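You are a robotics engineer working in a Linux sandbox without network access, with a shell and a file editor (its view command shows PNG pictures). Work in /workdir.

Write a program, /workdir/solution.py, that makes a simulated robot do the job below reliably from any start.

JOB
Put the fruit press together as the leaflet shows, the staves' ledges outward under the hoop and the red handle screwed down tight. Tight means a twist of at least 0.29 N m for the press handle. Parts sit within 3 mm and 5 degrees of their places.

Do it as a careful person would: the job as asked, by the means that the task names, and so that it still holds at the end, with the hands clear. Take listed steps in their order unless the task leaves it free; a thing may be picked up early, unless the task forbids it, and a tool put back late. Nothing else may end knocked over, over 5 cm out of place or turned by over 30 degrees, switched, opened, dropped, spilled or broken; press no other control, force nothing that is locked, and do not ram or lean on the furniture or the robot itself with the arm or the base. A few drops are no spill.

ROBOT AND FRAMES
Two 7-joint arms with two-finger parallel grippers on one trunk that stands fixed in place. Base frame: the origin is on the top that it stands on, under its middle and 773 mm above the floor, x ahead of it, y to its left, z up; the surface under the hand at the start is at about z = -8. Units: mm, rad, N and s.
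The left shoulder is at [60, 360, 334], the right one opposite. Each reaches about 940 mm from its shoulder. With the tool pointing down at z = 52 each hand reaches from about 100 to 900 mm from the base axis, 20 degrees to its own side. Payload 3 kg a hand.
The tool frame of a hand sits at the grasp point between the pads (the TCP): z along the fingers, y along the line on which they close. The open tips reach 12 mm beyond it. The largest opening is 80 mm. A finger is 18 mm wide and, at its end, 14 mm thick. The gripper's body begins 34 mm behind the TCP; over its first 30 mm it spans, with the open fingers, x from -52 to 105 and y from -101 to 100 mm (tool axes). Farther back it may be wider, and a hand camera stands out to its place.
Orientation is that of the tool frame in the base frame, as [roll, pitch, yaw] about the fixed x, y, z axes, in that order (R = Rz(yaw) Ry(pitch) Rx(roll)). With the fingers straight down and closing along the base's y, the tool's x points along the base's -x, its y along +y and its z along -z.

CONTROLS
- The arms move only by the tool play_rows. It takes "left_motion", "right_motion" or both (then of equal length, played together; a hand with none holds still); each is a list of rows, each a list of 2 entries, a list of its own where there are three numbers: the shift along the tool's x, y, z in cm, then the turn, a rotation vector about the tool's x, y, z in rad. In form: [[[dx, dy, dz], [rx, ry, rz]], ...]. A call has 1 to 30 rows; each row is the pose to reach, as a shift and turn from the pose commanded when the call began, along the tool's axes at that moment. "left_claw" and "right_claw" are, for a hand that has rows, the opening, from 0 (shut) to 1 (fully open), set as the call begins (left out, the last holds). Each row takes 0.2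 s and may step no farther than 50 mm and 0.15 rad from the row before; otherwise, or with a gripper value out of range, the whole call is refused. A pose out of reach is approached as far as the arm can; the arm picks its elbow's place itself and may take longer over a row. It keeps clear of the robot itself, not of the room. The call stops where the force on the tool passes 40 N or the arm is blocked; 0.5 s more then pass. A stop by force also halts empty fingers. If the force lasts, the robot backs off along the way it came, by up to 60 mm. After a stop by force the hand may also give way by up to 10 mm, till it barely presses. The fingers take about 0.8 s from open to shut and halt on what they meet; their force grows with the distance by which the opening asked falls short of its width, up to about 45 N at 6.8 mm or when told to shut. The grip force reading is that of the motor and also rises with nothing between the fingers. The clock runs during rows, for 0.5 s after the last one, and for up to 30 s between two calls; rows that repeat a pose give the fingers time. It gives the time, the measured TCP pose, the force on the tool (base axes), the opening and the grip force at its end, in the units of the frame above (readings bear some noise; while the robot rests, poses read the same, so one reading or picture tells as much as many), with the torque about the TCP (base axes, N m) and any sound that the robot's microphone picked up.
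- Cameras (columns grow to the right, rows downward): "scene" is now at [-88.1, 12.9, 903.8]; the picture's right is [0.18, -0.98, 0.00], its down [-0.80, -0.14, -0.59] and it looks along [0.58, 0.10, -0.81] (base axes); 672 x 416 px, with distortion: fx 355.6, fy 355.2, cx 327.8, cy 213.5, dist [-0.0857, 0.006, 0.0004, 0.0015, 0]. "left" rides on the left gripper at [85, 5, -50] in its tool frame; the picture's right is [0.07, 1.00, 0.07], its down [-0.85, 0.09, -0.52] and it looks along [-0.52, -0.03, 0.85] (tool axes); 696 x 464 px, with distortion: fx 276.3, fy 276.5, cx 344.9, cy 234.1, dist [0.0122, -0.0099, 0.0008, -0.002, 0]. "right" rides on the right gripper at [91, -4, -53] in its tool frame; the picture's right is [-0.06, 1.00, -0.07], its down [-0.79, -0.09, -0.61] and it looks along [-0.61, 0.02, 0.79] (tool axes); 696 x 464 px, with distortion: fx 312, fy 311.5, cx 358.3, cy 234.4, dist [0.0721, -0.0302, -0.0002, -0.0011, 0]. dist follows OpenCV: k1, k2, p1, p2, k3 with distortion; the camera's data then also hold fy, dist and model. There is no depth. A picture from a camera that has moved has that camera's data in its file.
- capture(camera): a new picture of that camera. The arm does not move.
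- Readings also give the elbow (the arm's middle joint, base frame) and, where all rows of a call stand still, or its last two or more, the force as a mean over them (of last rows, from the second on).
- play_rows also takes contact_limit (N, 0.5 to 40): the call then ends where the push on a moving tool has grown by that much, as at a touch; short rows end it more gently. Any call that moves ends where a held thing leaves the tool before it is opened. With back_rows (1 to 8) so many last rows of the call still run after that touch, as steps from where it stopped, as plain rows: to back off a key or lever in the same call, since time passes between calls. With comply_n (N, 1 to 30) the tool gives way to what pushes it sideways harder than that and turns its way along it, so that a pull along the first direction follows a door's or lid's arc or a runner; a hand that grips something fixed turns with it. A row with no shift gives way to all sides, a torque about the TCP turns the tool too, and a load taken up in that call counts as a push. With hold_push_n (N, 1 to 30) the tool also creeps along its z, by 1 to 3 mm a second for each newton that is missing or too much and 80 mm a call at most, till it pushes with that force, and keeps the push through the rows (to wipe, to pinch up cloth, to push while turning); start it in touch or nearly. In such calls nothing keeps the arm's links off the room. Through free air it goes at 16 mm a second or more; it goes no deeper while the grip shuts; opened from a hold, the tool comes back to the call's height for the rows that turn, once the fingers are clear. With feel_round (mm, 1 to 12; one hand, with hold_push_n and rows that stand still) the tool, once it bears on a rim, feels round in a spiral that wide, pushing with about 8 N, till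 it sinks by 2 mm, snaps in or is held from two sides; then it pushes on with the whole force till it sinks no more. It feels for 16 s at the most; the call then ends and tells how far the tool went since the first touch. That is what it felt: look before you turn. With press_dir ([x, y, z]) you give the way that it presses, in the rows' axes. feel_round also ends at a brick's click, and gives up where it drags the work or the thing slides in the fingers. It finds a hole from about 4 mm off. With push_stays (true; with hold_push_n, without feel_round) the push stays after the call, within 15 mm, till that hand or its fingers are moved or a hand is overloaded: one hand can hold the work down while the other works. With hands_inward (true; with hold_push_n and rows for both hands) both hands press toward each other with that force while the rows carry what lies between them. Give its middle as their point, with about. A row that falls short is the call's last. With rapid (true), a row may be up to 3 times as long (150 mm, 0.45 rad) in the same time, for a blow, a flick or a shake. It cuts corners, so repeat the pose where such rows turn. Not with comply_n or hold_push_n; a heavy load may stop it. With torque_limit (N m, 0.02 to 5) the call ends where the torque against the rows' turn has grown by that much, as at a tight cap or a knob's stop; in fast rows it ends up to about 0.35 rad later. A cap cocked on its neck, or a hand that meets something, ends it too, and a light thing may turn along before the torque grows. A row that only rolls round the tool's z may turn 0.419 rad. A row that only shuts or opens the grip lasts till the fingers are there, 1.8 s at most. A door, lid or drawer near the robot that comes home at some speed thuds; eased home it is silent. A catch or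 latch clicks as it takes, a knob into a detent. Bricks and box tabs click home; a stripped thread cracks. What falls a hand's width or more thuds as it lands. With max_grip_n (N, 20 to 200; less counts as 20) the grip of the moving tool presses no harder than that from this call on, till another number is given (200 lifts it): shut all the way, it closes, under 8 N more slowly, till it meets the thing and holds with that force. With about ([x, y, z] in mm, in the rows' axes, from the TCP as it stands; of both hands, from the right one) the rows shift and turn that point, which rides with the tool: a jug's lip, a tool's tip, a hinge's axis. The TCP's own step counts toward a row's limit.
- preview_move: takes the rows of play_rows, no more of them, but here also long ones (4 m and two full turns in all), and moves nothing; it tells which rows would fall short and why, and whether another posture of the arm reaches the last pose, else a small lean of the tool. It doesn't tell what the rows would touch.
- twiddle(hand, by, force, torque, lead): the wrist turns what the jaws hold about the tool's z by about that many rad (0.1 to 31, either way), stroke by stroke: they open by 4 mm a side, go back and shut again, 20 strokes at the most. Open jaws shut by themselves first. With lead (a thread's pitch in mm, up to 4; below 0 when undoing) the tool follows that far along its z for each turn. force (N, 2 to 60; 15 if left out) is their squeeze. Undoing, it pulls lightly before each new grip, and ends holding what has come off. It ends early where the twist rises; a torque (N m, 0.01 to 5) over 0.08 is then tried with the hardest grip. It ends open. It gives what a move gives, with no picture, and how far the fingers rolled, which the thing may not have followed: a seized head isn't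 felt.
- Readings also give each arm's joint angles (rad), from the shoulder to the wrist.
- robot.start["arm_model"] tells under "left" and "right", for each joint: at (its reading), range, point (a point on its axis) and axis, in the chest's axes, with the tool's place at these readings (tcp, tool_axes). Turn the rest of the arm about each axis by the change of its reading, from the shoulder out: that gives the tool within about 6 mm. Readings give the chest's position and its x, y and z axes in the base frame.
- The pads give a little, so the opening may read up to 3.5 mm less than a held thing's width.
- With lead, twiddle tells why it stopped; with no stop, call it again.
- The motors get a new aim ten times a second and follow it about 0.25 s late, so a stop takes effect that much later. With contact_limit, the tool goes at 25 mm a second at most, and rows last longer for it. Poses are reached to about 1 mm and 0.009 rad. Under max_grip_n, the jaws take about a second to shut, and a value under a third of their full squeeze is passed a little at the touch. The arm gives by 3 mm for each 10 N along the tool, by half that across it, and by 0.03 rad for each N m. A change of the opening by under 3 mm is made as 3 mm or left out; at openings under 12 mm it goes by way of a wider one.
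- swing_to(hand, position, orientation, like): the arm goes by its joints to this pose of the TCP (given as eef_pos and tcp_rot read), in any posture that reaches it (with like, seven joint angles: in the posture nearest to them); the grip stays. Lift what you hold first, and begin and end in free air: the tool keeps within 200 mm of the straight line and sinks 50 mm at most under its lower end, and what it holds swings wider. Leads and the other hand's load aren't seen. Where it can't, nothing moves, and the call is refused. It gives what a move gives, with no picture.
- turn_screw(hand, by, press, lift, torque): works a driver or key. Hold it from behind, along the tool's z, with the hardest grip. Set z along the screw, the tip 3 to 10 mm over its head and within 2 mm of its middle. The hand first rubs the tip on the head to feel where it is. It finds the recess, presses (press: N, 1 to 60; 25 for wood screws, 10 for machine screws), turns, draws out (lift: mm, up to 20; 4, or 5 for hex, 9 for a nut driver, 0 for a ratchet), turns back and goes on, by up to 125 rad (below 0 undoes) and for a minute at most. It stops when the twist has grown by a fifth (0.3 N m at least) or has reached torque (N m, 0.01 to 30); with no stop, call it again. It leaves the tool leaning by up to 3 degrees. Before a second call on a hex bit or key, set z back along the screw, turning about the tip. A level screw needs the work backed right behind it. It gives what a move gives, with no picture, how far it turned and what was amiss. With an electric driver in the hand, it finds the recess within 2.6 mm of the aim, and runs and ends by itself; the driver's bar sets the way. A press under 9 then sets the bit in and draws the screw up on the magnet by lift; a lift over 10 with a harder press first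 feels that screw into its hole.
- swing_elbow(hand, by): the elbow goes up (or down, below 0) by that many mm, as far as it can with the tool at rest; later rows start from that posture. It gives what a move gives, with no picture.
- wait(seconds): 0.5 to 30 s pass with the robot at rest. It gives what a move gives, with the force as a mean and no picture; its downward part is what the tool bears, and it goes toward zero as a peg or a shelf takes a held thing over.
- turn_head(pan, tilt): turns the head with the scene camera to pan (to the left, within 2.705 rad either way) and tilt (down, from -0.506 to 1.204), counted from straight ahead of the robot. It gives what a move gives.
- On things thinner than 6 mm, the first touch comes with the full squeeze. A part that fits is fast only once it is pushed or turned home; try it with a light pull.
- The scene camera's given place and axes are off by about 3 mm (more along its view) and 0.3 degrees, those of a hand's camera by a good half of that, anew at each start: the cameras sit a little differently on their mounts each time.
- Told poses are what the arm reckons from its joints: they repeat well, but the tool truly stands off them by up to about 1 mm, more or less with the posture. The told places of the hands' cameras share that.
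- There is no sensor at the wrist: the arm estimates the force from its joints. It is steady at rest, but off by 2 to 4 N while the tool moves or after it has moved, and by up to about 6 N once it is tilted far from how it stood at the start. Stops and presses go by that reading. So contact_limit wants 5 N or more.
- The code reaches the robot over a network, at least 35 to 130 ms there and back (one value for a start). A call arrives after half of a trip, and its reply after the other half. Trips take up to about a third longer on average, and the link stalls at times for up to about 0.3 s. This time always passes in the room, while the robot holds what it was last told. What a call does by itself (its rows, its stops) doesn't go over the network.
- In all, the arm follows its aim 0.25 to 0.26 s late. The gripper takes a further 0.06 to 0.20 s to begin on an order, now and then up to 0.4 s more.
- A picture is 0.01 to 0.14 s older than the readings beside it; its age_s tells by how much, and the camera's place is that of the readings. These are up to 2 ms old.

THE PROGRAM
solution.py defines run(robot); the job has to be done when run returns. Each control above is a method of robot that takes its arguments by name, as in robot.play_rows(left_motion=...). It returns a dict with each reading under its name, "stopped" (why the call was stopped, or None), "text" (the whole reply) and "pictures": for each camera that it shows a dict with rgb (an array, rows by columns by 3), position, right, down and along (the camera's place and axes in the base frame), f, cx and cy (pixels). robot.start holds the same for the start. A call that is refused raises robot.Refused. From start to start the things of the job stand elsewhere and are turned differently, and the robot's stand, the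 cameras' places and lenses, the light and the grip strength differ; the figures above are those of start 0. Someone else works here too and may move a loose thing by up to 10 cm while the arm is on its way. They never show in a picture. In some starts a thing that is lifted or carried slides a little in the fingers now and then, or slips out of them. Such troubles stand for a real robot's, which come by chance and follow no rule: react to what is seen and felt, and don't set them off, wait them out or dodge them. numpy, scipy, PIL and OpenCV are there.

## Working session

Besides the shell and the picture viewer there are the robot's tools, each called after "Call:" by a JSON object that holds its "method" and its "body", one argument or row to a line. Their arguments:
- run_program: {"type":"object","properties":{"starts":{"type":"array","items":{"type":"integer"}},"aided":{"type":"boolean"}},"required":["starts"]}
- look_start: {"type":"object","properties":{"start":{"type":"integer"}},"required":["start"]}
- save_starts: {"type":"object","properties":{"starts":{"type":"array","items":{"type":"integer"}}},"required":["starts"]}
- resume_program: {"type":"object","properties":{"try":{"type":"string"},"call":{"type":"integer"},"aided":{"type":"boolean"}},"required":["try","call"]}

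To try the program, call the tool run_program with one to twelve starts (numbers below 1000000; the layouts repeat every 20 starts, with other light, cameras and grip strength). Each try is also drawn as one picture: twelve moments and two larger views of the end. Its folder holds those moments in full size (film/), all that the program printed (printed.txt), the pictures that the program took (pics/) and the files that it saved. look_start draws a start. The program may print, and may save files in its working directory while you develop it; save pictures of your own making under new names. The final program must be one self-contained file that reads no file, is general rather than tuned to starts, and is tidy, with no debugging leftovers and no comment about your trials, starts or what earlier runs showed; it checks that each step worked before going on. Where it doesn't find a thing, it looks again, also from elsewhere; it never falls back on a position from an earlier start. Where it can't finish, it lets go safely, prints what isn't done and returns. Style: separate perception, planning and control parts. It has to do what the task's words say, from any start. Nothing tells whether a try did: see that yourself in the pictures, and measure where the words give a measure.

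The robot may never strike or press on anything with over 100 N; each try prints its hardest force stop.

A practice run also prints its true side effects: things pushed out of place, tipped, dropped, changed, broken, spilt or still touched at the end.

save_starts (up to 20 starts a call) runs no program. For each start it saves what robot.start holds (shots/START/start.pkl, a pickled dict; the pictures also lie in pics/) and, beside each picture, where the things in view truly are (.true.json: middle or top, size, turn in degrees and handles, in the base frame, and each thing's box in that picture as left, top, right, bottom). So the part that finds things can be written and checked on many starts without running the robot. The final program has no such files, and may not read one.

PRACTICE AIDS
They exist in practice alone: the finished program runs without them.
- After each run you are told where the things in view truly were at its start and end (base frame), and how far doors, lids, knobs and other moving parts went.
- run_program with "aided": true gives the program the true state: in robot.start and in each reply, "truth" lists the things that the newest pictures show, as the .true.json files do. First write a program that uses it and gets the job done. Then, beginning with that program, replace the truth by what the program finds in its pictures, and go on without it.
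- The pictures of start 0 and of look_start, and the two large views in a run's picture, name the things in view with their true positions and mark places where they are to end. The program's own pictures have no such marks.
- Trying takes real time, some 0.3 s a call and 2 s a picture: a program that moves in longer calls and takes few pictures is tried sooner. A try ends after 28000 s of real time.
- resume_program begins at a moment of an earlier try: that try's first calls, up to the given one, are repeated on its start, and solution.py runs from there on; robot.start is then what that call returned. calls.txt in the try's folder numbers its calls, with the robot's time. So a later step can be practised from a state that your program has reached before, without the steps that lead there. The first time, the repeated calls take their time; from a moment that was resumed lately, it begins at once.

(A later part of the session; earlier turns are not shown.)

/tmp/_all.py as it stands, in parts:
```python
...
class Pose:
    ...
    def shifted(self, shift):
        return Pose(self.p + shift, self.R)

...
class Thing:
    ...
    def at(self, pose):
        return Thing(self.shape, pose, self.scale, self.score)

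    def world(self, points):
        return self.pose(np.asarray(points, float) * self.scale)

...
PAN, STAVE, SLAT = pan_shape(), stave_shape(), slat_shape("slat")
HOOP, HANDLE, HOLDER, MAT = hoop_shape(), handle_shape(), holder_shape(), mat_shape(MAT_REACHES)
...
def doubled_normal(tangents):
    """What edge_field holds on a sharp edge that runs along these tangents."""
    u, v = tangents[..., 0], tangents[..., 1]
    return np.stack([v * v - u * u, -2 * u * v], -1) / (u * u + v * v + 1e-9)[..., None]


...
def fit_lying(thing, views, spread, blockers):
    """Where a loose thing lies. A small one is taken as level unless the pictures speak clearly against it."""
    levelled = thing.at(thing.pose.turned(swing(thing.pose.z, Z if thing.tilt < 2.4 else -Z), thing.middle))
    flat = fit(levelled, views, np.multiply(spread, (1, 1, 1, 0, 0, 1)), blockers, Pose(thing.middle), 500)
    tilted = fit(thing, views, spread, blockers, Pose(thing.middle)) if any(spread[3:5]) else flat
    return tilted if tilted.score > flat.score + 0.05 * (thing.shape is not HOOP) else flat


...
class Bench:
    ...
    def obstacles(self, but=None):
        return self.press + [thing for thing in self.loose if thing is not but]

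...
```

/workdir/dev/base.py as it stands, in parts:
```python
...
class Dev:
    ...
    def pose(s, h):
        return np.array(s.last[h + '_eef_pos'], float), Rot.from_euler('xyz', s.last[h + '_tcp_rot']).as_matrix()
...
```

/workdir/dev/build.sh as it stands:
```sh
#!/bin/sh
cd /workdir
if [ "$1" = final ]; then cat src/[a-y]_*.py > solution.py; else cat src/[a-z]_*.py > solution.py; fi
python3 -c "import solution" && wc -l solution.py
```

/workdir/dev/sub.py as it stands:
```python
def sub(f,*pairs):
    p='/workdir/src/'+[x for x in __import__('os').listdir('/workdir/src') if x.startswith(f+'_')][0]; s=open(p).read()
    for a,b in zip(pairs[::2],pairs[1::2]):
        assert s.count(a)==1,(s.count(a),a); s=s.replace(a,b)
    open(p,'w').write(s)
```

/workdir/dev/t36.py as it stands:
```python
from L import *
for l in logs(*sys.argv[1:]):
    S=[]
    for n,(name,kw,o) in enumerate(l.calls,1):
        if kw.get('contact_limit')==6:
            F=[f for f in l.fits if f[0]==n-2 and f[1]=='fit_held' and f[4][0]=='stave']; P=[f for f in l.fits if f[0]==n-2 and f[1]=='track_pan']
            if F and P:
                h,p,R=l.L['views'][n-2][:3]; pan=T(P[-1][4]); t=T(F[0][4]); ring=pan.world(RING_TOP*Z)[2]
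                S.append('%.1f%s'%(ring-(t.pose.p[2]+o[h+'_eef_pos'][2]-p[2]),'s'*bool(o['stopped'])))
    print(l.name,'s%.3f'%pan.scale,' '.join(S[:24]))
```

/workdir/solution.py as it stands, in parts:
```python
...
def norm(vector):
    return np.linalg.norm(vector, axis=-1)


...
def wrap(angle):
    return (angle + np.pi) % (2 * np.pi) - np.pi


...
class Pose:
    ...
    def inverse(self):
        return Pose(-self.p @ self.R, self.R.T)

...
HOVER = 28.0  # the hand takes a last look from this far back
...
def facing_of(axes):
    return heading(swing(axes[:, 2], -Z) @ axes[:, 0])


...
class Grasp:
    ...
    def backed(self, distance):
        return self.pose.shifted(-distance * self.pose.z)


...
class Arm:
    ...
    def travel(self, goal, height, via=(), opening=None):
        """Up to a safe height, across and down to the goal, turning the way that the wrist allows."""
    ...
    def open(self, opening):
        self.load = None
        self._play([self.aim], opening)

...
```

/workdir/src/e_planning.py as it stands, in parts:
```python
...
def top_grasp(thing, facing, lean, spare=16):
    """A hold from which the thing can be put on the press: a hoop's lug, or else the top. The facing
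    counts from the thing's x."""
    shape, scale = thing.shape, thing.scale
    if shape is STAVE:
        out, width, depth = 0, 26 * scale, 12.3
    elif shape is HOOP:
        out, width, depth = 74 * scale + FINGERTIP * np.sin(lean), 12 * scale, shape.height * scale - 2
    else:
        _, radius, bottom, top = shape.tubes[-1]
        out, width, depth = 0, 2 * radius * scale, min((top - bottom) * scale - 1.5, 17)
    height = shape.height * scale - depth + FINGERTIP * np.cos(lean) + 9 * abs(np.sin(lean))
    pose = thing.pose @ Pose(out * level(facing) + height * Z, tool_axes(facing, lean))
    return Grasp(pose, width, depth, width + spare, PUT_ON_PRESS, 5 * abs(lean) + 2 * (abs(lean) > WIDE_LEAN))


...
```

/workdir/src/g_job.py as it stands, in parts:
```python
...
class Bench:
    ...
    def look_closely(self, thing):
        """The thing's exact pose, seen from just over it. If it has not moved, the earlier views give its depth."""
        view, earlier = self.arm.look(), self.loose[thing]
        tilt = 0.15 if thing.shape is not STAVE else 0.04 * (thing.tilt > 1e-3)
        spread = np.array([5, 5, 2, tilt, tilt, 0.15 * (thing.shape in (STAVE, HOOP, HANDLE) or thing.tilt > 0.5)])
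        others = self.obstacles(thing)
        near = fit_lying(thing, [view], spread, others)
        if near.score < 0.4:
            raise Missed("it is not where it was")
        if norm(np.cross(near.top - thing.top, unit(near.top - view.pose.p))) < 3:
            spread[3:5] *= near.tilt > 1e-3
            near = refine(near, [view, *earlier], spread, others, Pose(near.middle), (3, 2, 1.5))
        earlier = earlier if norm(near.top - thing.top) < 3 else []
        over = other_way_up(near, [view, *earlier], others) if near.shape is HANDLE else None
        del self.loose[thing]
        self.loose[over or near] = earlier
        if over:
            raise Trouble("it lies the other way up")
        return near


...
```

```bash
cd /workdir/dev; python3 t36.py 032 031 2>&1 | cut -c1-200; ./lg 032_62 160 186 190
```

```text
032_60 s0.930 4.0 4.7 4.6 4.3 4.4 4.3 4.4 3.8 4.3 4.1
032_62 s0.940 4.1 3.6s 1.1s 1.2s 0.9s 0.9s 0.7s 0.8s 1.4s 1.1s 1.0s -0.1s 0.7s 0.8s 1.0s 1.5s 1.5s 1.4s 1.6s 1.9 0.1s 0.8s 0.5s 0.7s
032_66 s0.955 2.5s 4.8 4.3 4.5 3.5 4.1 4.0 0.3s 4.3 4.2 -0.1s 4.0
032_67 s0.928 4.8 4.3 3.4 0.7s 0.4s 0.9s 1.1s 1.0s 1.9s 2.5 1.5s 1.9s 2.2s 4.4 4.8 4.1
032_68 s0.928 4.6 4.3 4.2 4.3 4.0 4.8 4.4 4.3 -0.3s 4.4 4.4
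032_69 s0.982 5.1 4.4 5.0 4.2 4.0 3.4s 4.8 5.1 4.2 4.2
031_60 s0.931 4.4 3.7 3.6 3.0 4.1 3.5 2.0 4.7 0.6s 4.6
031_61 s0.947 5.1 4.6 4.2 2.6s 4.2 4.2 4.9 4.4 4.3 4.2
031_62 s0.940 4.5 4.2 1.7s 1.7s 1.5s 1.1s 0.1s 1.6s 1.8s 0.2s 0.7s 0.7s 0.5s 0.6s 0.6s 0.4s 0.3s 0.5s 0.5s 0.4s 0.7s 0.3s 4.1 4.1
031_63 s0.947 4.9 4.8 4.8 3.8 3.9 4.2 4.8 4.8 4.5 4.3s
031_64 s0.944 4.4 4.0 3.5s 3.6 3.4 3.1 4.6 3.6 4.7
031_65 s0.990 5.1 4.7 4.7 4.6 5.1 4.7 4.3 4.5 4.4 4.5
[160] r 9 t=372 [416.8 -29.4 198.7] [3.14 0.161 3.088] F [1.0 -0.8 0.6] Tz 0.17 w 23.6 29.0 q [0.2 -0.0 0.6 2.5 -0.2 0.6 1.0] 
[161] r 2 t=373 [416.9 -29.5 198.8] [3.14 0.161 3.088] F [1.0 -0.8 0.6] Tz 0.17 w 23.6 28.9 q [0.2 -0.0 0.6 2.5 -0.2 0.6 1.0] 
[162] capture right
[162] fit fit_held stave 0.78 [417.33 -29.12 113.15] moved [-0.25 -0.09 0.01] tilt 0.4 yaw 177.0
[162] fit fit_held stave 0.78 [417.34 -29.11 113.13] moved [-0.26 -0.06 -0.07] tilt 0.4 yaw 177.1
[162] fit track_pan pan 0.88 [467.02 -32.43 -3.45] moved [ 0.33 -0.21 0. ] tilt 0.0 yaw 14.8
[163] r 6 t=376 [417.1 -29.4 115.4] [3.141 0.159 3.088] F [0.4 0.7 1.7] Tz 0.07 w 23.6 29.1 q [0.2 0.2 0.5 2.5 -0.6 0.4 1.3] 
[164] capture right
[164] fit fit_held stave 0.80 [417.58 -29. 29.58] moved [-0.16 -0.06 0.37] tilt 0.3 yaw 176.9
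[164] fit fit_held stave 0.80 [417.55 -28.99 29.65] moved [-0.1 -0.05 0.18] tilt 0.3 yaw 177.0
[164] fit track_pan pan 0.87 [466.25 -32.16 -3.45] moved [0.08 0.02 0. ] tilt 0.0 yaw 14.9
[165] r 2 t=377 [417.1 -29.4 113.2] [3.141 0.159 3.088] F [0.8 1.3 2.1] Tz 0.07 w 23.6 29.0 q [0.2 0.2 0.5 2.5 -0.6 0.4 1.3] 
[166] r 6 {act_limit: 6} t=379 [417.2 -29.3 107.0] [3.141 0.159 3.088] F [-0.1 0.9 1.8] Tz 0.17 w 23.6 28.7 q [0.2 0.3 0.5 2.5 -0.6 0.4 1.3] row 6 (right hand): the force on the tool changed
[167] r 1 {ight_claw: 0.42} t=380 [417.0 -29.3 107.9] [3.14 0.161 3.088] F [-0.8 -0.5 4.2] Tz 0.1 w 33.5 0.1 q [0.2 0.3 0.5 2.5 -0.6 0.4 1.3] 
[168] r 2 t=381 [416.7 -29.3 121.7] [3.141 0.159 3.088] F [0.6 0.8 -0.2] Tz -0.06 w 33.5 0.1 q [0.2 0.2 0.5 2.5 -0.6 0.4 1.3] 
[169] capture right
[169] fit track_pan pan 0.84 [466.57 -32.18 -3.45] moved [ 0.29 -0.22 0. ] tilt 0.0 yaw 14.9
[169] fit fit_seated stave 0.70 [417.61 -29.22 8.36] moved [-0.66 0.04 0.8 ] tilt 0.3 yaw 176.3
[169] fit fit_seated stave 0.70 [417.23 -29.16 8.44] moved [-0.31 -0.12 -0.33] tilt 0.5 yaw 176.4
[169] STEP 3 stave
[170] r 20 {ight_claw: 0.51} t=395 [448.1 -189.6 193.2] [-3.138 0.159 -0.998] F [0.9 1.8 0.1] Tz 0.11 w 40.6 0.1 q [0.2 -0.1 0.1 2.6 0.3 0.7 -2.0] 
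[171] r 7 {ight_claw: 0.51} t=397 [460.0 -249.6 193.2] [3.138 0.159 -0.178] F [0.5 2.0 -0.5] Tz 0.15 w 40.6 0.1 q [0.2 -0.1 0.0 2.6 0.1 0.8 -2.8] 
[172] r 9 {act_limit: 9} t=401 [460.2 -249.7 117.7] [3.138 0.159 -0.18] F [0.5 -0.2 1.8] Tz 0.2 w 40.6 0.0 q [0.2 0.1 0.0 2.6 0.1 0.6 -2.8] 
[173] r 2 t=402 [460.2 -249.7 117.8] [3.138 0.159 -0.18] F [0.5 -0.3 1.8] Tz 0.2 w 40.6 0.0 q [0.2 0.1 0.0 2.6 0.1 0.6 -2.8] 
[174] capture right
[174] fit fit_lying stave 0.81 [ 456.1 -247.67 2.9 ] moved [ 0.07 -0.17 0.1 ] tilt 0.0 yaw -9.1
[174] fit look_closely stave 0.73 [ 454.82 -247.52 2.04] moved [-1.28 0.15 -0.85] tilt 0.0 yaw -9.4
[174] GRIP right stave purpose 0 cost -0.4 w 24.4 open 40.4 depth 12.3 at [ 0. 0. 91.04] lean 0.16
[175] r 2 t=403 [457.5 -248.2 108.4] [3.138 0.159 -0.164] F [1.3 -0.3 2.1] Tz 0.23 w 40.6 0.1 q [0.2 0.1 0.1 2.6 0.1 0.6 -2.8] 
[176] r 8 {act_limit: 7} t=405 [454.1 -247.8 87.6] [3.14 0.159 -0.166] F [1.1 0.5 1.7] Tz 0.3 w 40.6 0.2 q [0.2 0.2 0.1 2.6 0.1 0.5 -2.8] 
[177] r 1 {ight_claw: 0.0} t=406 [454.1 -247.8 87.6] [3.138 0.159 -0.166] F [1.1 0.4 1.9] Tz 0.3 w 23.6 28.5 q [0.2 0.2 0.1 2.6 0.1 0.5 -2.8] 
[178] r 20 t=411 [432.3 -100.2 198.2] [-3.142 0.159 -2.035] F [0.5 0.3 -0.2] Tz -0.1 w 23.6 29.6 q [0.2 -0.1 0.4 2.6 0.2 0.5 -0.7] 
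[179] r 5 t=413 [426.2 -57.9 197.8] [3.138 0.159 -2.566] F [0.8 -0.4 0.3] Tz 0.12 w 23.6 28.9 q [0.2 -0.1 0.5 2.6 0.0 0.5 0.1] 
[180] r 2 t=414 [426.2 -58.0 198.0] [3.138 0.159 -2.566] F [0.8 -0.4 0.3] Tz 0.11 w 23.6 28.7 q [0.2 -0.1 0.5 2.6 0.0 0.5 0.1] 
[181] capture right
[181] fit fit_held stave 0.71 [424.29 -59.96 114.06] moved [-0.24 -0.02 0.12] tilt 0.4 yaw -147.5
[181] fit fit_held stave 0.71 [424.21 -59.92 114.15] moved [-0.3 -0.22 0.04] tilt 0.4 yaw -147.0
[181] fit track_pan pan 0.87 [466.82 -32.38 -3.45] moved [ 0.1 -0.14 0. ] tilt 0.0 yaw 14.7
[182] r 6 t=416 [427.6 -57.5 113.4] [3.131 0.161 -2.567] F [0.7 -0.3 2.8] Tz 0.2 w 23.6 28.5 q [0.2 0.2 0.4 2.6 -0.3 0.2 0.4] 
[183] capture right
[183] fit fit_held stave 0.69 [425.55 -58.67 29.68] moved [-0.33 -0.26 0.36] tilt 0.4 yaw -147.2
[183] fit fit_held stave 0.68 [425.49 -58.75 29.84] moved [-0.33 -0.3 0.5 ] tilt 0.6 yaw -147.3
[183] fit track_pan pan 0.84 [466.27 -32.2 -3.45] moved [ 0.08 -0.02 0. ] tilt 0.0 yaw 14.9
[184] r 2 t=417 [427.5 -57.4 111.4] [3.131 0.161 -2.567] F [0.8 -1.2 2.9] Tz 0.22 w 23.6 29.3 q [0.2 0.2 0.4 2.6 -0.3 0.2 0.4] 
[185] r 6 {act_limit: 6} t=419 [428.5 -56.8 107.4] [3.131 0.152 -2.566] F [0.0 -0.7 3.2] Tz 0.14 w 23.6 29.4 q [0.2 0.2 0.4 2.6 -0.3 0.2 0.4] row 6 (right hand): the force on the tool change
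[186] r 1 t=420 [428.2 -57.0 111.2] [3.131 0.154 -2.566] F [0.6 0.5 0.1] Tz 0.14 w 23.6 29.0 q [0.2 0.2 0.4 2.6 -0.3 0.2 0.4] 
```

```bash
cd /workdir/dev; python3 - <<'E'
from sub import sub
sub('e', "out, width, depth = 0, 26 * scale, 12.3", "out, width, depth = 0, 26 * scale, 12.0  # any deeper, the fingertips would land on its neighbours in the pan")
sub('g', """        others = self.obstacles(thing)
        near = fit_lying(thing, [view], spread, others)
""", """        others, guess = self.obstacles(thing), thing
        over_mat = thing.pose.p[2] - self.pan.world(MAT.height * Z)[2]
        if thing.shape is STAVE and not tilt and abs(over_mat) < 3.5:
            guess, spread[2] = thing.at(thing.pose.shifted(-over_mat * Z)), 0
        near = fit_lying(guess, [view], spread, others)
""")
E
./lg 032_60 1 2000 200 | grep -B6 -A3 "PRINT.*blocked" | head -60
```

```text
(no output)
```

```bash
cd /workdir/dev; cat ../runs/032_start60/printed.txt | cut -c1-200; ./lg 032_60 1 2000 220 | grep -B5 -A1 "PRINT.*stopped" | head -40
```

```text
[26] drain plate: it is not where it was
[98] stave: it slipped out of the fingers
[122] stave: it slipped out of the fingers
[203] stave: it slipped out of the fingers
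[228] stave: it slipped out of the fingers
[252] stave: it slipped out of the fingers
[276] stave: it slipped out of the fingers
[538] stave: something is in the hand's way
[542] stave: something is in the hand's way
[546] stave: something is in the hand's way
[550] stave: something is in the hand's way
[554] stave: something is in the hand's way
[569] stave: the fingers met something on their way in
[575] stave: something is in the hand's way
[647] Stopped: dev end. Not done: hoop, pressing plate, block, block, washer, handle
last step 10 calls 653 real 2766
```

```bash
cd /workdir/dev; ./lg 032_60 530 600 230 | grep -v "fit fit_ly" | head -80
```

```text
[530] l 6 t=1364 [576.4 95.3 108.3] [-3.14 0.147 1.356] F [3.4 -0.2 -0.7] Tz -0.17 w 23.3 43.2 q [0.3 0.4 0.1 2.1 0.2 0.6 -1.5] 
[531] capture left
[531] fit fit_held stave 0.79 [575.56 95.01 24.14] moved [-0.25 0.06 0.08] tilt 0.3 yaw 76.4
[531] fit fit_held stave 0.79 [575.54 95.01 24.14] moved [-0.25 -0.35 0.17] tilt 0.3 yaw 76.3
[531] fit track_pan pan 0.78 [564.77 47.47 -8.24] moved [-0.14 0.04 0. ] tilt 0.0 yaw 20.5
[532] l 2 t=1365 [578.4 94.9 106.3] [-3.142 0.152 1.316] F [2.8 0.5 0.3] Tz -0.12 w 23.3 42.8 q [0.3 0.4 0.2 2.1 0.2 0.6 -1.5] 
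[533] l 6 {act_limit: 6} t=1367 [578.5 94.7 99.5] [-3.142 0.152 1.318] F [2.4 0.8 0.4] Tz -0.12 w 23.3 42.8 q [0.3 0.5 0.2 2.1 0.2 0.5 -1.5] 
[534] l 1 {left_claw: 0.42} t=1368 [578.4 94.7 99.5] [-3.142 0.152 1.316] F [2.9 0.9 -0.9] Tz -0.14 w 33.2 0.2 q [0.3 0.5 0.2 2.1 0.2 0.5 -1.5] 
[535] l 2 t=1369 [578.1 94.9 113.8] [-3.142 0.152 1.316] F [3.5 0.9 0.5] Tz -0.24 w 33.2 0.0 q [0.3 0.4 0.2 2.1 0.2 0.6 -1.5] 
[536] capture left
[536] fit track_pan pan 0.77 [564.74 47.28 -8.24] moved [0.05 0.08 0. ] tilt 0.0 yaw 20.5
[536] fit fit_seated stave 0.79 [577.6 93.3 3.54] moved [-0.26 -0.5 -0.37] tilt 0.7 yaw 75.6
[536] fit fit_seated stave 0.79 [577.45 92.87 3.65] moved [-0.27 0.33 -0.53] tilt 1.2 yaw 75.5
[536] STEP 10 stave
[537] l 20 {left_claw: 0.26} t=1376 [350.1 -286.1 191.2] [-3.123 -0.356 -0.035] F [3.7 -0.5 -1.3] Tz -0.23 w 21.3 0.0 q [1.0 0.6 0.3 1.6 -0.7 0.9 -1.6] 
[538] l 17 {act_limit: 9} t=1380 [350.4 -291.9 130.3] [3.138 -0.361 -0.025] F [4.3 0.4 -1.7] Tz -0.12 w 21.3 0.0 q [1.0 0.7 0.3 1.6 -0.7 0.8 -1.5] row 9 (left hand): the arm was blocked (forearm on something outside); the commande
[538] PRINT stave: something is in the hands way
[539] l 1 {left_claw: 0.34} t=1381 [350.4 -292.0 130.3] [-3.136 -0.36 -0.028] F [5.2 1.2 -1.8] Tz -0.17 w 27.3 0.0 q [1.0 0.7 0.3 1.6 -0.7 0.8 -1.5] 
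[540] l 3 t=1382 [350.2 -291.7 186.0] [-3.136 -0.36 -0.028] F [2.9 -1.1 -2.1] Tz -0.02 w 27.3 0.1 q [1.0 0.6 0.3 1.6 -0.7 0.9 -1.5] 
[541] l 4 {left_claw: 0.26} t=1386 [353.0 -287.3 193.3] [-3.119 -0.351 -0.035] F [3.1 -0.9 -1.6] Tz -0.1 w 21.3 0.1 q [0.9 0.6 0.3 1.6 -0.7 0.9 -1.6] 
[542] l 17 {act_limit: 9} t=1389 [353.4 -291.9 127.5] [-3.138 -0.354 -0.024] F [4.1 0.9 -0.1] Tz -0.14 w 21.3 0.1 q [1.0 0.7 0.3 1.6 -0.7 0.8 -1.5] row 9 (left hand): the arm was blocked (forearm on something outside); the command
[542] PRINT stave: something is in the hands way
[543] l 1 {left_claw: 0.34} t=1390 [353.4 -292.1 127.5] [-3.138 -0.354 -0.024] F [4.1 1.1 -0.1] Tz -0.14 w 27.3 0.0 q [1.0 0.7 0.3 1.6 -0.7 0.8 -1.5] 
[544] l 3 t=1392 [353.5 -291.8 185.9] [-3.138 -0.354 -0.024] F [4.9 -0.5 -1.0] Tz -0.17 w 27.3 0.0 q [0.9 0.6 0.3 1.6 -0.7 0.9 -1.6] 
[545] l 4 {left_claw: 0.26} t=1395 [352.6 -287.9 192.0] [-3.122 -0.354 -0.028] F [3.0 0.1 -1.2] Tz -0.19 w 21.3 0.1 q [0.9 0.6 0.3 1.6 -0.7 0.9 -1.6] 
[546] l 17 {act_limit: 9} t=1399 [352.9 -291.3 127.8] [-3.141 -0.358 -0.019] F [3.5 -0.2 -0.2] Tz -0.26 w 21.3 0.0 q [1.0 0.7 0.3 1.6 -0.7 0.8 -1.5] row 9 (left hand): the arm was blocked (forearm on something outside); the comman
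[546] PRINT stave: something is in the hands way
[547] l 1 {left_claw: 0.34} t=1400 [352.9 -291.8 127.9] [-3.141 -0.358 -0.019] F [3.5 -0.7 0.1] Tz -0.25 w 27.3 0.1 q [1.0 0.7 0.3 1.6 -0.7 0.8 -1.5] 
[548] l 3 t=1402 [353.0 -292.0 186.9] [-3.141 -0.358 -0.021] F [1.9 0.2 -1.1] Tz -0.11 w 27.3 0.1 q [0.9 0.6 0.3 1.6 -0.7 0.9 -1.5] 
[549] l 4 {left_claw: 0.26} t=1405 [352.9 -288.3 192.9] [-3.124 -0.356 -0.035] F [4.9 -1.3 -2.6] Tz -0.04 w 21.3 0.0 q [0.9 0.6 0.3 1.6 -0.7 0.9 -1.6] 
[550] l 17 {act_limit: 9} t=1409 [353.0 -292.3 128.7] [3.141 -0.363 -0.028] F [3.9 -1.1 -2.1] Tz -0.13 w 21.3 0.1 q [1.0 0.7 0.3 1.6 -0.8 0.8 -1.5] row 9 (left hand): the arm was blocked (forearm on something outside); the command
[550] PRINT stave: something is in the hands way
[551] l 1 {left_claw: 0.34} t=1410 [353.1 -292.3 128.7] [3.141 -0.363 -0.028] F [3.7 -1.2 -2.2] Tz -0.14 w 27.3 0.1 q [1.0 0.7 0.3 1.6 -0.8 0.8 -1.5] 
[552] l 3 t=1411 [352.9 -292.2 185.5] [3.141 -0.361 -0.028] F [3.2 -1.4 0.2] Tz -0.09 w 27.3 0.1 q [0.9 0.6 0.3 1.6 -0.7 0.9 -1.5] 
[553] l 4 {left_claw: 0.26} t=1415 [352.6 -288.1 192.6] [-3.124 -0.352 -0.033] F [2.7 -0.4 -1.4] Tz -0.21 w 21.3 0.0 q [0.9 0.6 0.3 1.6 -0.7 0.9 -1.6] 
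[554] l 17 {act_limit: 9} t=1419 [353.0 -291.8 128.1] [-3.142 -0.358 -0.026] F [2.6 -0.7 -0.5] Tz -0.03 w 21.3 0.1 q [0.9 0.7 0.3 1.6 -0.8 0.8 -1.5] row 9 (left hand): the arm was blocked (forearm on something outside); the comman
[554] PRINT stave: something is in the hands way
[555] l 1 {left_claw: 0.34} t=1420 [353.1 -291.7 128.1] [-3.142 -0.358 -0.026] F [2.5 -0.7 -0.3] Tz -0.02 w 27.3 0.1 q [0.9 0.7 0.3 1.6 -0.8 0.8 -1.5] 
[556] l 3 t=1421 [353.2 -292.1 185.9] [-3.142 -0.358 -0.026] F [3.3 -0.6 -1.9] Tz -0.17 w 27.3 0.0 q [0.9 0.6 0.3 1.6 -0.7 0.9 -1.5] 
[557] l 20 t=1428 [430.4 235.7 319.3] [-3.138 -0.119 1.04] F [3.5 -1.0 -1.2] Tz -0.15 w 27.3 0.1 q [0.4 -0.5 -0.0 2.6 -0.1 1.0 -1.7] 
[558] l 8 t=1430 [469.8 499.9 331.1] [-3.138 -0.004 1.569] F [3.6 -0.5 -1.7] Tz -0.17 w 27.3 0.0 q [0.1 -0.4 -0.4 2.4 -0.2 1.1 -1.8] 
[559] l 2 t=1431 [469.8 499.5 331.2] [-3.138 -0.005 1.569] F [3.6 -0.4 -1.7] Tz -0.16 w 27.3 0.0 q [0.1 -0.4 -0.4 2.4 -0.2 1.1 -1.8] 
[560] r 20 {ight_claw: 0.52} t=1436 [398.0 -330.5 226.3] [-3.14 0.162 2.426] F [-0.9 -2.9 1.1] Tz 0.15 w 41.1 0.1 q [-0.5 -0.7 0.8 2.9 0.5 0.7 0.5] 
[561] r 8 {ight_claw: 0.52} t=1438 [369.9 -265.1 185.4] [3.139 0.227 1.545] F [-1.5 -2.1 1.3] Tz 0.24 w 41.1 0.1 q [-0.6 -0.8 1.2 2.8 0.7 0.9 1.5] 
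[562] r 16 {act_limit: 9} t=1445 [369.7 -265.2 36.8] [3.139 0.227 1.545] F [-1.1 -1.8 2.3] Tz 0.22 w 41.1 0.1 q [-1.5 -0.5 2.2 2.8 0.9 0.3 1.4] 
[563] r 2 t=1446 [369.7 -265.2 36.8] [3.139 0.227 1.545] F [-1.0 -1.6 2.3] Tz 0.21 w 41.1 0.0 q [-1.5 -0.5 2.2 2.8 0.9 0.3 1.4] 
[564] capture right
[564] fit look_closely stave 0.67 [ 365.55 -235.28 -0.77] moved [-0.02 1.03 0.82] tilt 89.8 yaw -179.0
[564] GRIP right stave purpose 1 cost 50.3 w 25.4 open 41.4 depth 3.8 at [ 9.64 -3.56 38.42] lean 0.24
[565] r 2 t=1448 [368.5 -266.3 29.0] [-3.101 0.246 1.604] F [-1.1 -1.7 1.6] Tz 0.07 w 41.1 0.1 q [-1.5 -0.5 2.2 2.8 0.9 0.3 1.4] 
[566] r 9 {act_limit: 7} t=1450 [368.3 -270.4 14.6] [-3.103 0.245 1.604] F [-0.6 -1.0 1.4] Tz 0.1 w 41.1 0.1 q [-1.7 -0.6 2.4 2.8 0.9 0.3 1.3] row 7 (right hand): the force on the tool changed by as much as was asked; the commande
[567] r 2 t=1451 [366.8 -265.8 29.2] [-3.101 0.245 1.604] F [-0.6 -2.4 -0.5] Tz -0.1 w 41.1 0.0 q [-1.5 -0.5 2.2 2.8 0.9 0.3 1.4] 
[568] r 1 {ight_claw: 0.37} t=1452 [366.8 -265.8 29.1] [-3.101 0.246 1.613] F [-0.4 -2.0 0.0] Tz -0.09 w 29.3 0.1 q [-1.5 -0.5 2.2 2.8 0.9 0.3 1.4] 
[569] r 9 {act_limit: 7} t=1454 [367.3 -269.8 14.5] [-3.103 0.244 1.613] F [-1.3 -1.8 2.5] Tz 0.12 w 29.3 0.0 q [-1.7 -0.6 2.4 2.8 0.9 0.3 1.3] row 7 (right hand): the force on the tool changed by as much as was asked; the command
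[569] PRINT stave: the fingers met something on their way in
[570] r 1 {ight_claw: 0.44} t=1455 [367.3 -269.8 14.6] [-3.103 0.244 1.613] F [-0.8 -2.4 2.3] Tz 0.08 w 35.2 0.1 q [-1.7 -0.6 2.4 2.8 0.9 0.3 1.3] 
[571] r 9 t=1457 [365.7 -269.8 185.9] [-3.105 0.241 1.606] F [-0.6 -1.0 -1.0] Tz 0.12 w 35.2 0.0 q [-0.6 -0.7 1.2 2.9 0.6 0.9 1.5] 
[572] r 3 t=1461 [365.9 -270.0 246.5] [-3.105 0.239 1.606] F [-1.4 -1.2 -0.7] Tz -0.01 w 35.2 0.1 q [-0.5 -0.9 1.0 2.8 0.5 1.1 1.5] 
[573] swing r 0 t=1462 [365.8 -270.3 246.4] [-3.105 0.237 1.603] F [-1.3 -0.1 2.1] Tz 0.28 w 35.2 0.1 q [-0.1 -0.6 0.5 2.8 0.1 1.0 1.8] 
[574] r 5 {ight_claw: 0.52} t=1464 [365.1 -233.3 200.0] [3.142 0.443 1.606] F [-1.5 -1.7 2.2] Tz 0.27 w 41.4 0.1 q [-0.3 -0.5 0.9 2.8 -0.0 0.9 2.1] 
[575] r 18 {act_limit: 9} t=1470 [365.2 -233.5 68.1] [3.142 0.443 1.604] F [-0.9 -1.2 1.8] Tz 0.21 w 41.4 0.1 q [-1.2 -0.5 1.9 2.8 0.3 0.5 2.0] row 15 (right hand): the arm was blocked; the commanded pose is now the measured one
[575] PRINT stave: something is in the hands way
[576] r 1 {ight_claw: 0.59} t=1471 [365.3 -233.5 68.1] [3.142 0.442 1.604] F [-0.8 -1.1 1.7] Tz 0.22 w 47.3 0.1 q [-1.2 -0.5 1.9 2.8 0.3 0.5 2.0] 
[577] r 6 t=1473 [364.9 -233.5 186.6] [3.14 0.44 1.606] F [0.6 -0.9 0.6] Tz 0.07 w 47.3 0.0 q [-0.6 -0.8 1.3 2.8 0.4 0.9 1.7] 
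[578] r 20 t=1480 [421.6 -377.1 318.5] [-3.141 0.206 -3.002] F [-2.6 -0.3 0.1] Tz 0.1 w 47.3 0.1 q [-0.1 -0.7 0.0 2.8 0.1 0.8 -0.3] 
[579] r 13 t=1483 [470.3 -499.7 330.4] [-3.141 0.0 -1.571] F [-2.2 -1.1 -0.7] Tz 0.1 w 47.3 0.0 q [0.1 -0.4 -0.4 2.4 -0.2 1.1 -1.8] 
[580] r 2 t=1484 [470.2 -499.6 330.5] [-3.14 0.0 -1.572] F [-2.0 -1.1 -0.5] Tz 0.09 w 47.3 0.0 q [0.1 -0.4 -0.4 2.4 -0.2 1.1 -1.8] 
[581] l 20 {left_claw: 0.26} t=1489 [366.9 -175.6 205.8] [-3.131 -0.274 0.242] F [2.8 -0.6 -1.4] Tz -0.27 w 21.3 0.0 q [0.8 0.4 0.4 2.0 -0.5 0.9 -1.4] 
[582] l 4 {left_claw: 0.26} t=1490 [351.3 -287.0 186.0] [-3.136 -0.316 0.025] F [4.7 -0.6 -1.7] Tz 0.02 w 21.3 0.0 q [0.9 0.6 0.4 1.6 -0.7 0.9 -1.5] 
[583] l 16 {act_limit: 9} t=1497 [350.9 -286.8 39.3] [-3.136 -0.316 0.025] F [3.8 -1.3 0.2] Tz -0.03 w 21.3 0.0 q [1.0 0.9 0.3 1.5 -0.8 0.8 -1.4] 
[584] l 2 t=1498 [351.0 -286.9 39.5] [-3.138 -0.316 0.025] F [3.8 -1.3 0.2] Tz -0.04 w 21.3 0.1 q [1.0 0.9 0.3 1.5 -0.8 0.8 -1.4] 
[585] l 2 t=1499 [352.8 -287.6 41.7] [3.136 -0.316 0.028] F [3.5 -0.6 -2.1] Tz -0.17 w 21.3 0.1 q [1.0 0.9 0.3 1.6 -0.8 0.7 -1.4] 
[586] capture left
[586] GRIP left stave purpose 2 cost 43.6 w 7.0 open 21.0 depth 4.2 at [18.05 -0. 56. ] lean 0.39
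[587] l 2 t=1501 [348.1 -285.8 32.0] [3.128 -0.391 0.023] F [4.4 0.3 -0.4] Tz -0.06 w 21.3 0.1 q [1.0 0.9 0.2 1.6 -0.9 0.7 -1.3] 
[588] l 9 {act_limit: 7} t=1503 [356.7 -286.2 14.7] [3.131 -0.389 0.022] F [1.4 0.4 5.1] Tz 0.1 w 21.3 0.8 q [1.0 0.9 0.2 1.5 -0.9 0.7 -1.3] 
[589] l 1 {left_claw: 0.0} t=1504 [357.2 -286.4 14.6] [3.131 -0.391 0.024] F [3.1 -0.5 6.6] Tz 0.01 w 5.9 42.9 q [1.0 0.9 0.2 1.5 -0.9 0.7 -1.3] 
[590] l 20 t=1511 [547.3 15.4 244.8] [3.14 -0.389 1.023] F [2.7 -1.4 -1.3] Tz -0.14 w 5.9 43.0 q [0.6 0.3 0.1 1.9 -0.5 1.0 -1.1] 
[591] l 6 t=1513 [652.8 181.8 244.4] [-3.14 -0.388 1.567] F [5.0 -2.6 -2.3] Tz -0.03 w 5.9 43.1 q [0.4 0.4 -0.1 1.8 -0.4 1.2 -1.0] 
[592] l 21 {act_limit: 9} t=1521 [652.7 181.7 50.0] [-3.14 -0.388 1.567] F [3.1 -1.5 -0.4] Tz -0.11 w 5.9 43.4 q [0.5 0.7 -0.1 1.8 -0.4 0.8 -0.9] 
```

```bash
cd /workdir/dev; python3 - <<'E'
from sub import sub
sub('e', """        tried = sum((pose.y @ other.y) ** 2 for other in failed if norm(pose.p - other.p) < 12)
""", """        tried = sum(cost * (pose.y @ other.y) ** 2 for other, cost in failed.items() if norm(pose.p - other.p) < 12)
""", "8 * abs(pose.y[2]) + 4 * tried", "8 * abs(pose.y[2]) + tried",
"""    return near / 8 + max(0, far) ** 2 / 20 + 50 * bent_back, abs(wrap(facing_of(tool.R) - 0.6 * np.sign(shoulder[1])))
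""", """    side = np.sign(shoulder[1])
    across = max(0, 300 - tool.p[0] - side * tool.p[1])  # the forearm would come down on the leaflet
    return (near + across) / 8 + max(0, far) ** 2 / 20 + 50 * bent_back, abs(wrap(facing_of(tool.R) - 0.6 * side))
""")
sub('g', "self.failed_grasps = []", "self.failed_grasps = {}  # tool poses, and how much speaks against trying them again",
"""        self.failed_grasps.append(grasp.pose)
        arm.travel(grasp.backed(HOVER), self.safe_height, opening=grasp.opening)
        try:
            on_thing = thing.pose.inverse() @ grasp.pose
""", """        planned = grasp.pose
        self.failed_grasps[planned] = 16
        arm.travel(grasp.backed(HOVER), self.safe_height, opening=grasp.opening)
        self.failed_grasps[planned] = 4
        try:
            on_thing = thing.pose.inverse() @ planned
""", """        self.failed_grasps.pop()
        del self.loose[thing]
""", """        del self.failed_grasps[planned], self.loose[thing]
""")
sub('z', "_INJ = {'p': {'stave': .6}, 'due': None, 'n': 0, 'max': 6, 'steps': 11}", "_INJ = {'p': {}, 'due': None, 'n': 0, 'max': 4, 'steps': 99}")
E
./build.sh; python3 -c "import ast;ast.parse(open('/workdir/solution.py').read())"; awk 'length>120{print FILENAME": "FNR": "length}' ../src/[a-g]*.py
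```

```text
1949 solution.py
../src/c_vision.py: 218: 121
```

```bash
cd /workdir/dev; python3 - <<'E'
from sub import sub
sub('c', """        points, normals = points[upward], doubled_normal(tangents - tangents[:, 2:] * self.sight / self.sight[2])[upward]
""", """        points, tangents = points[upward], tangents[upward]
        normals = doubled_normal(tangents - tangents[:, 2:] * self.sight / self.sight[2])
""")
E
./build.sh
```

```text
1950 solution.py
```

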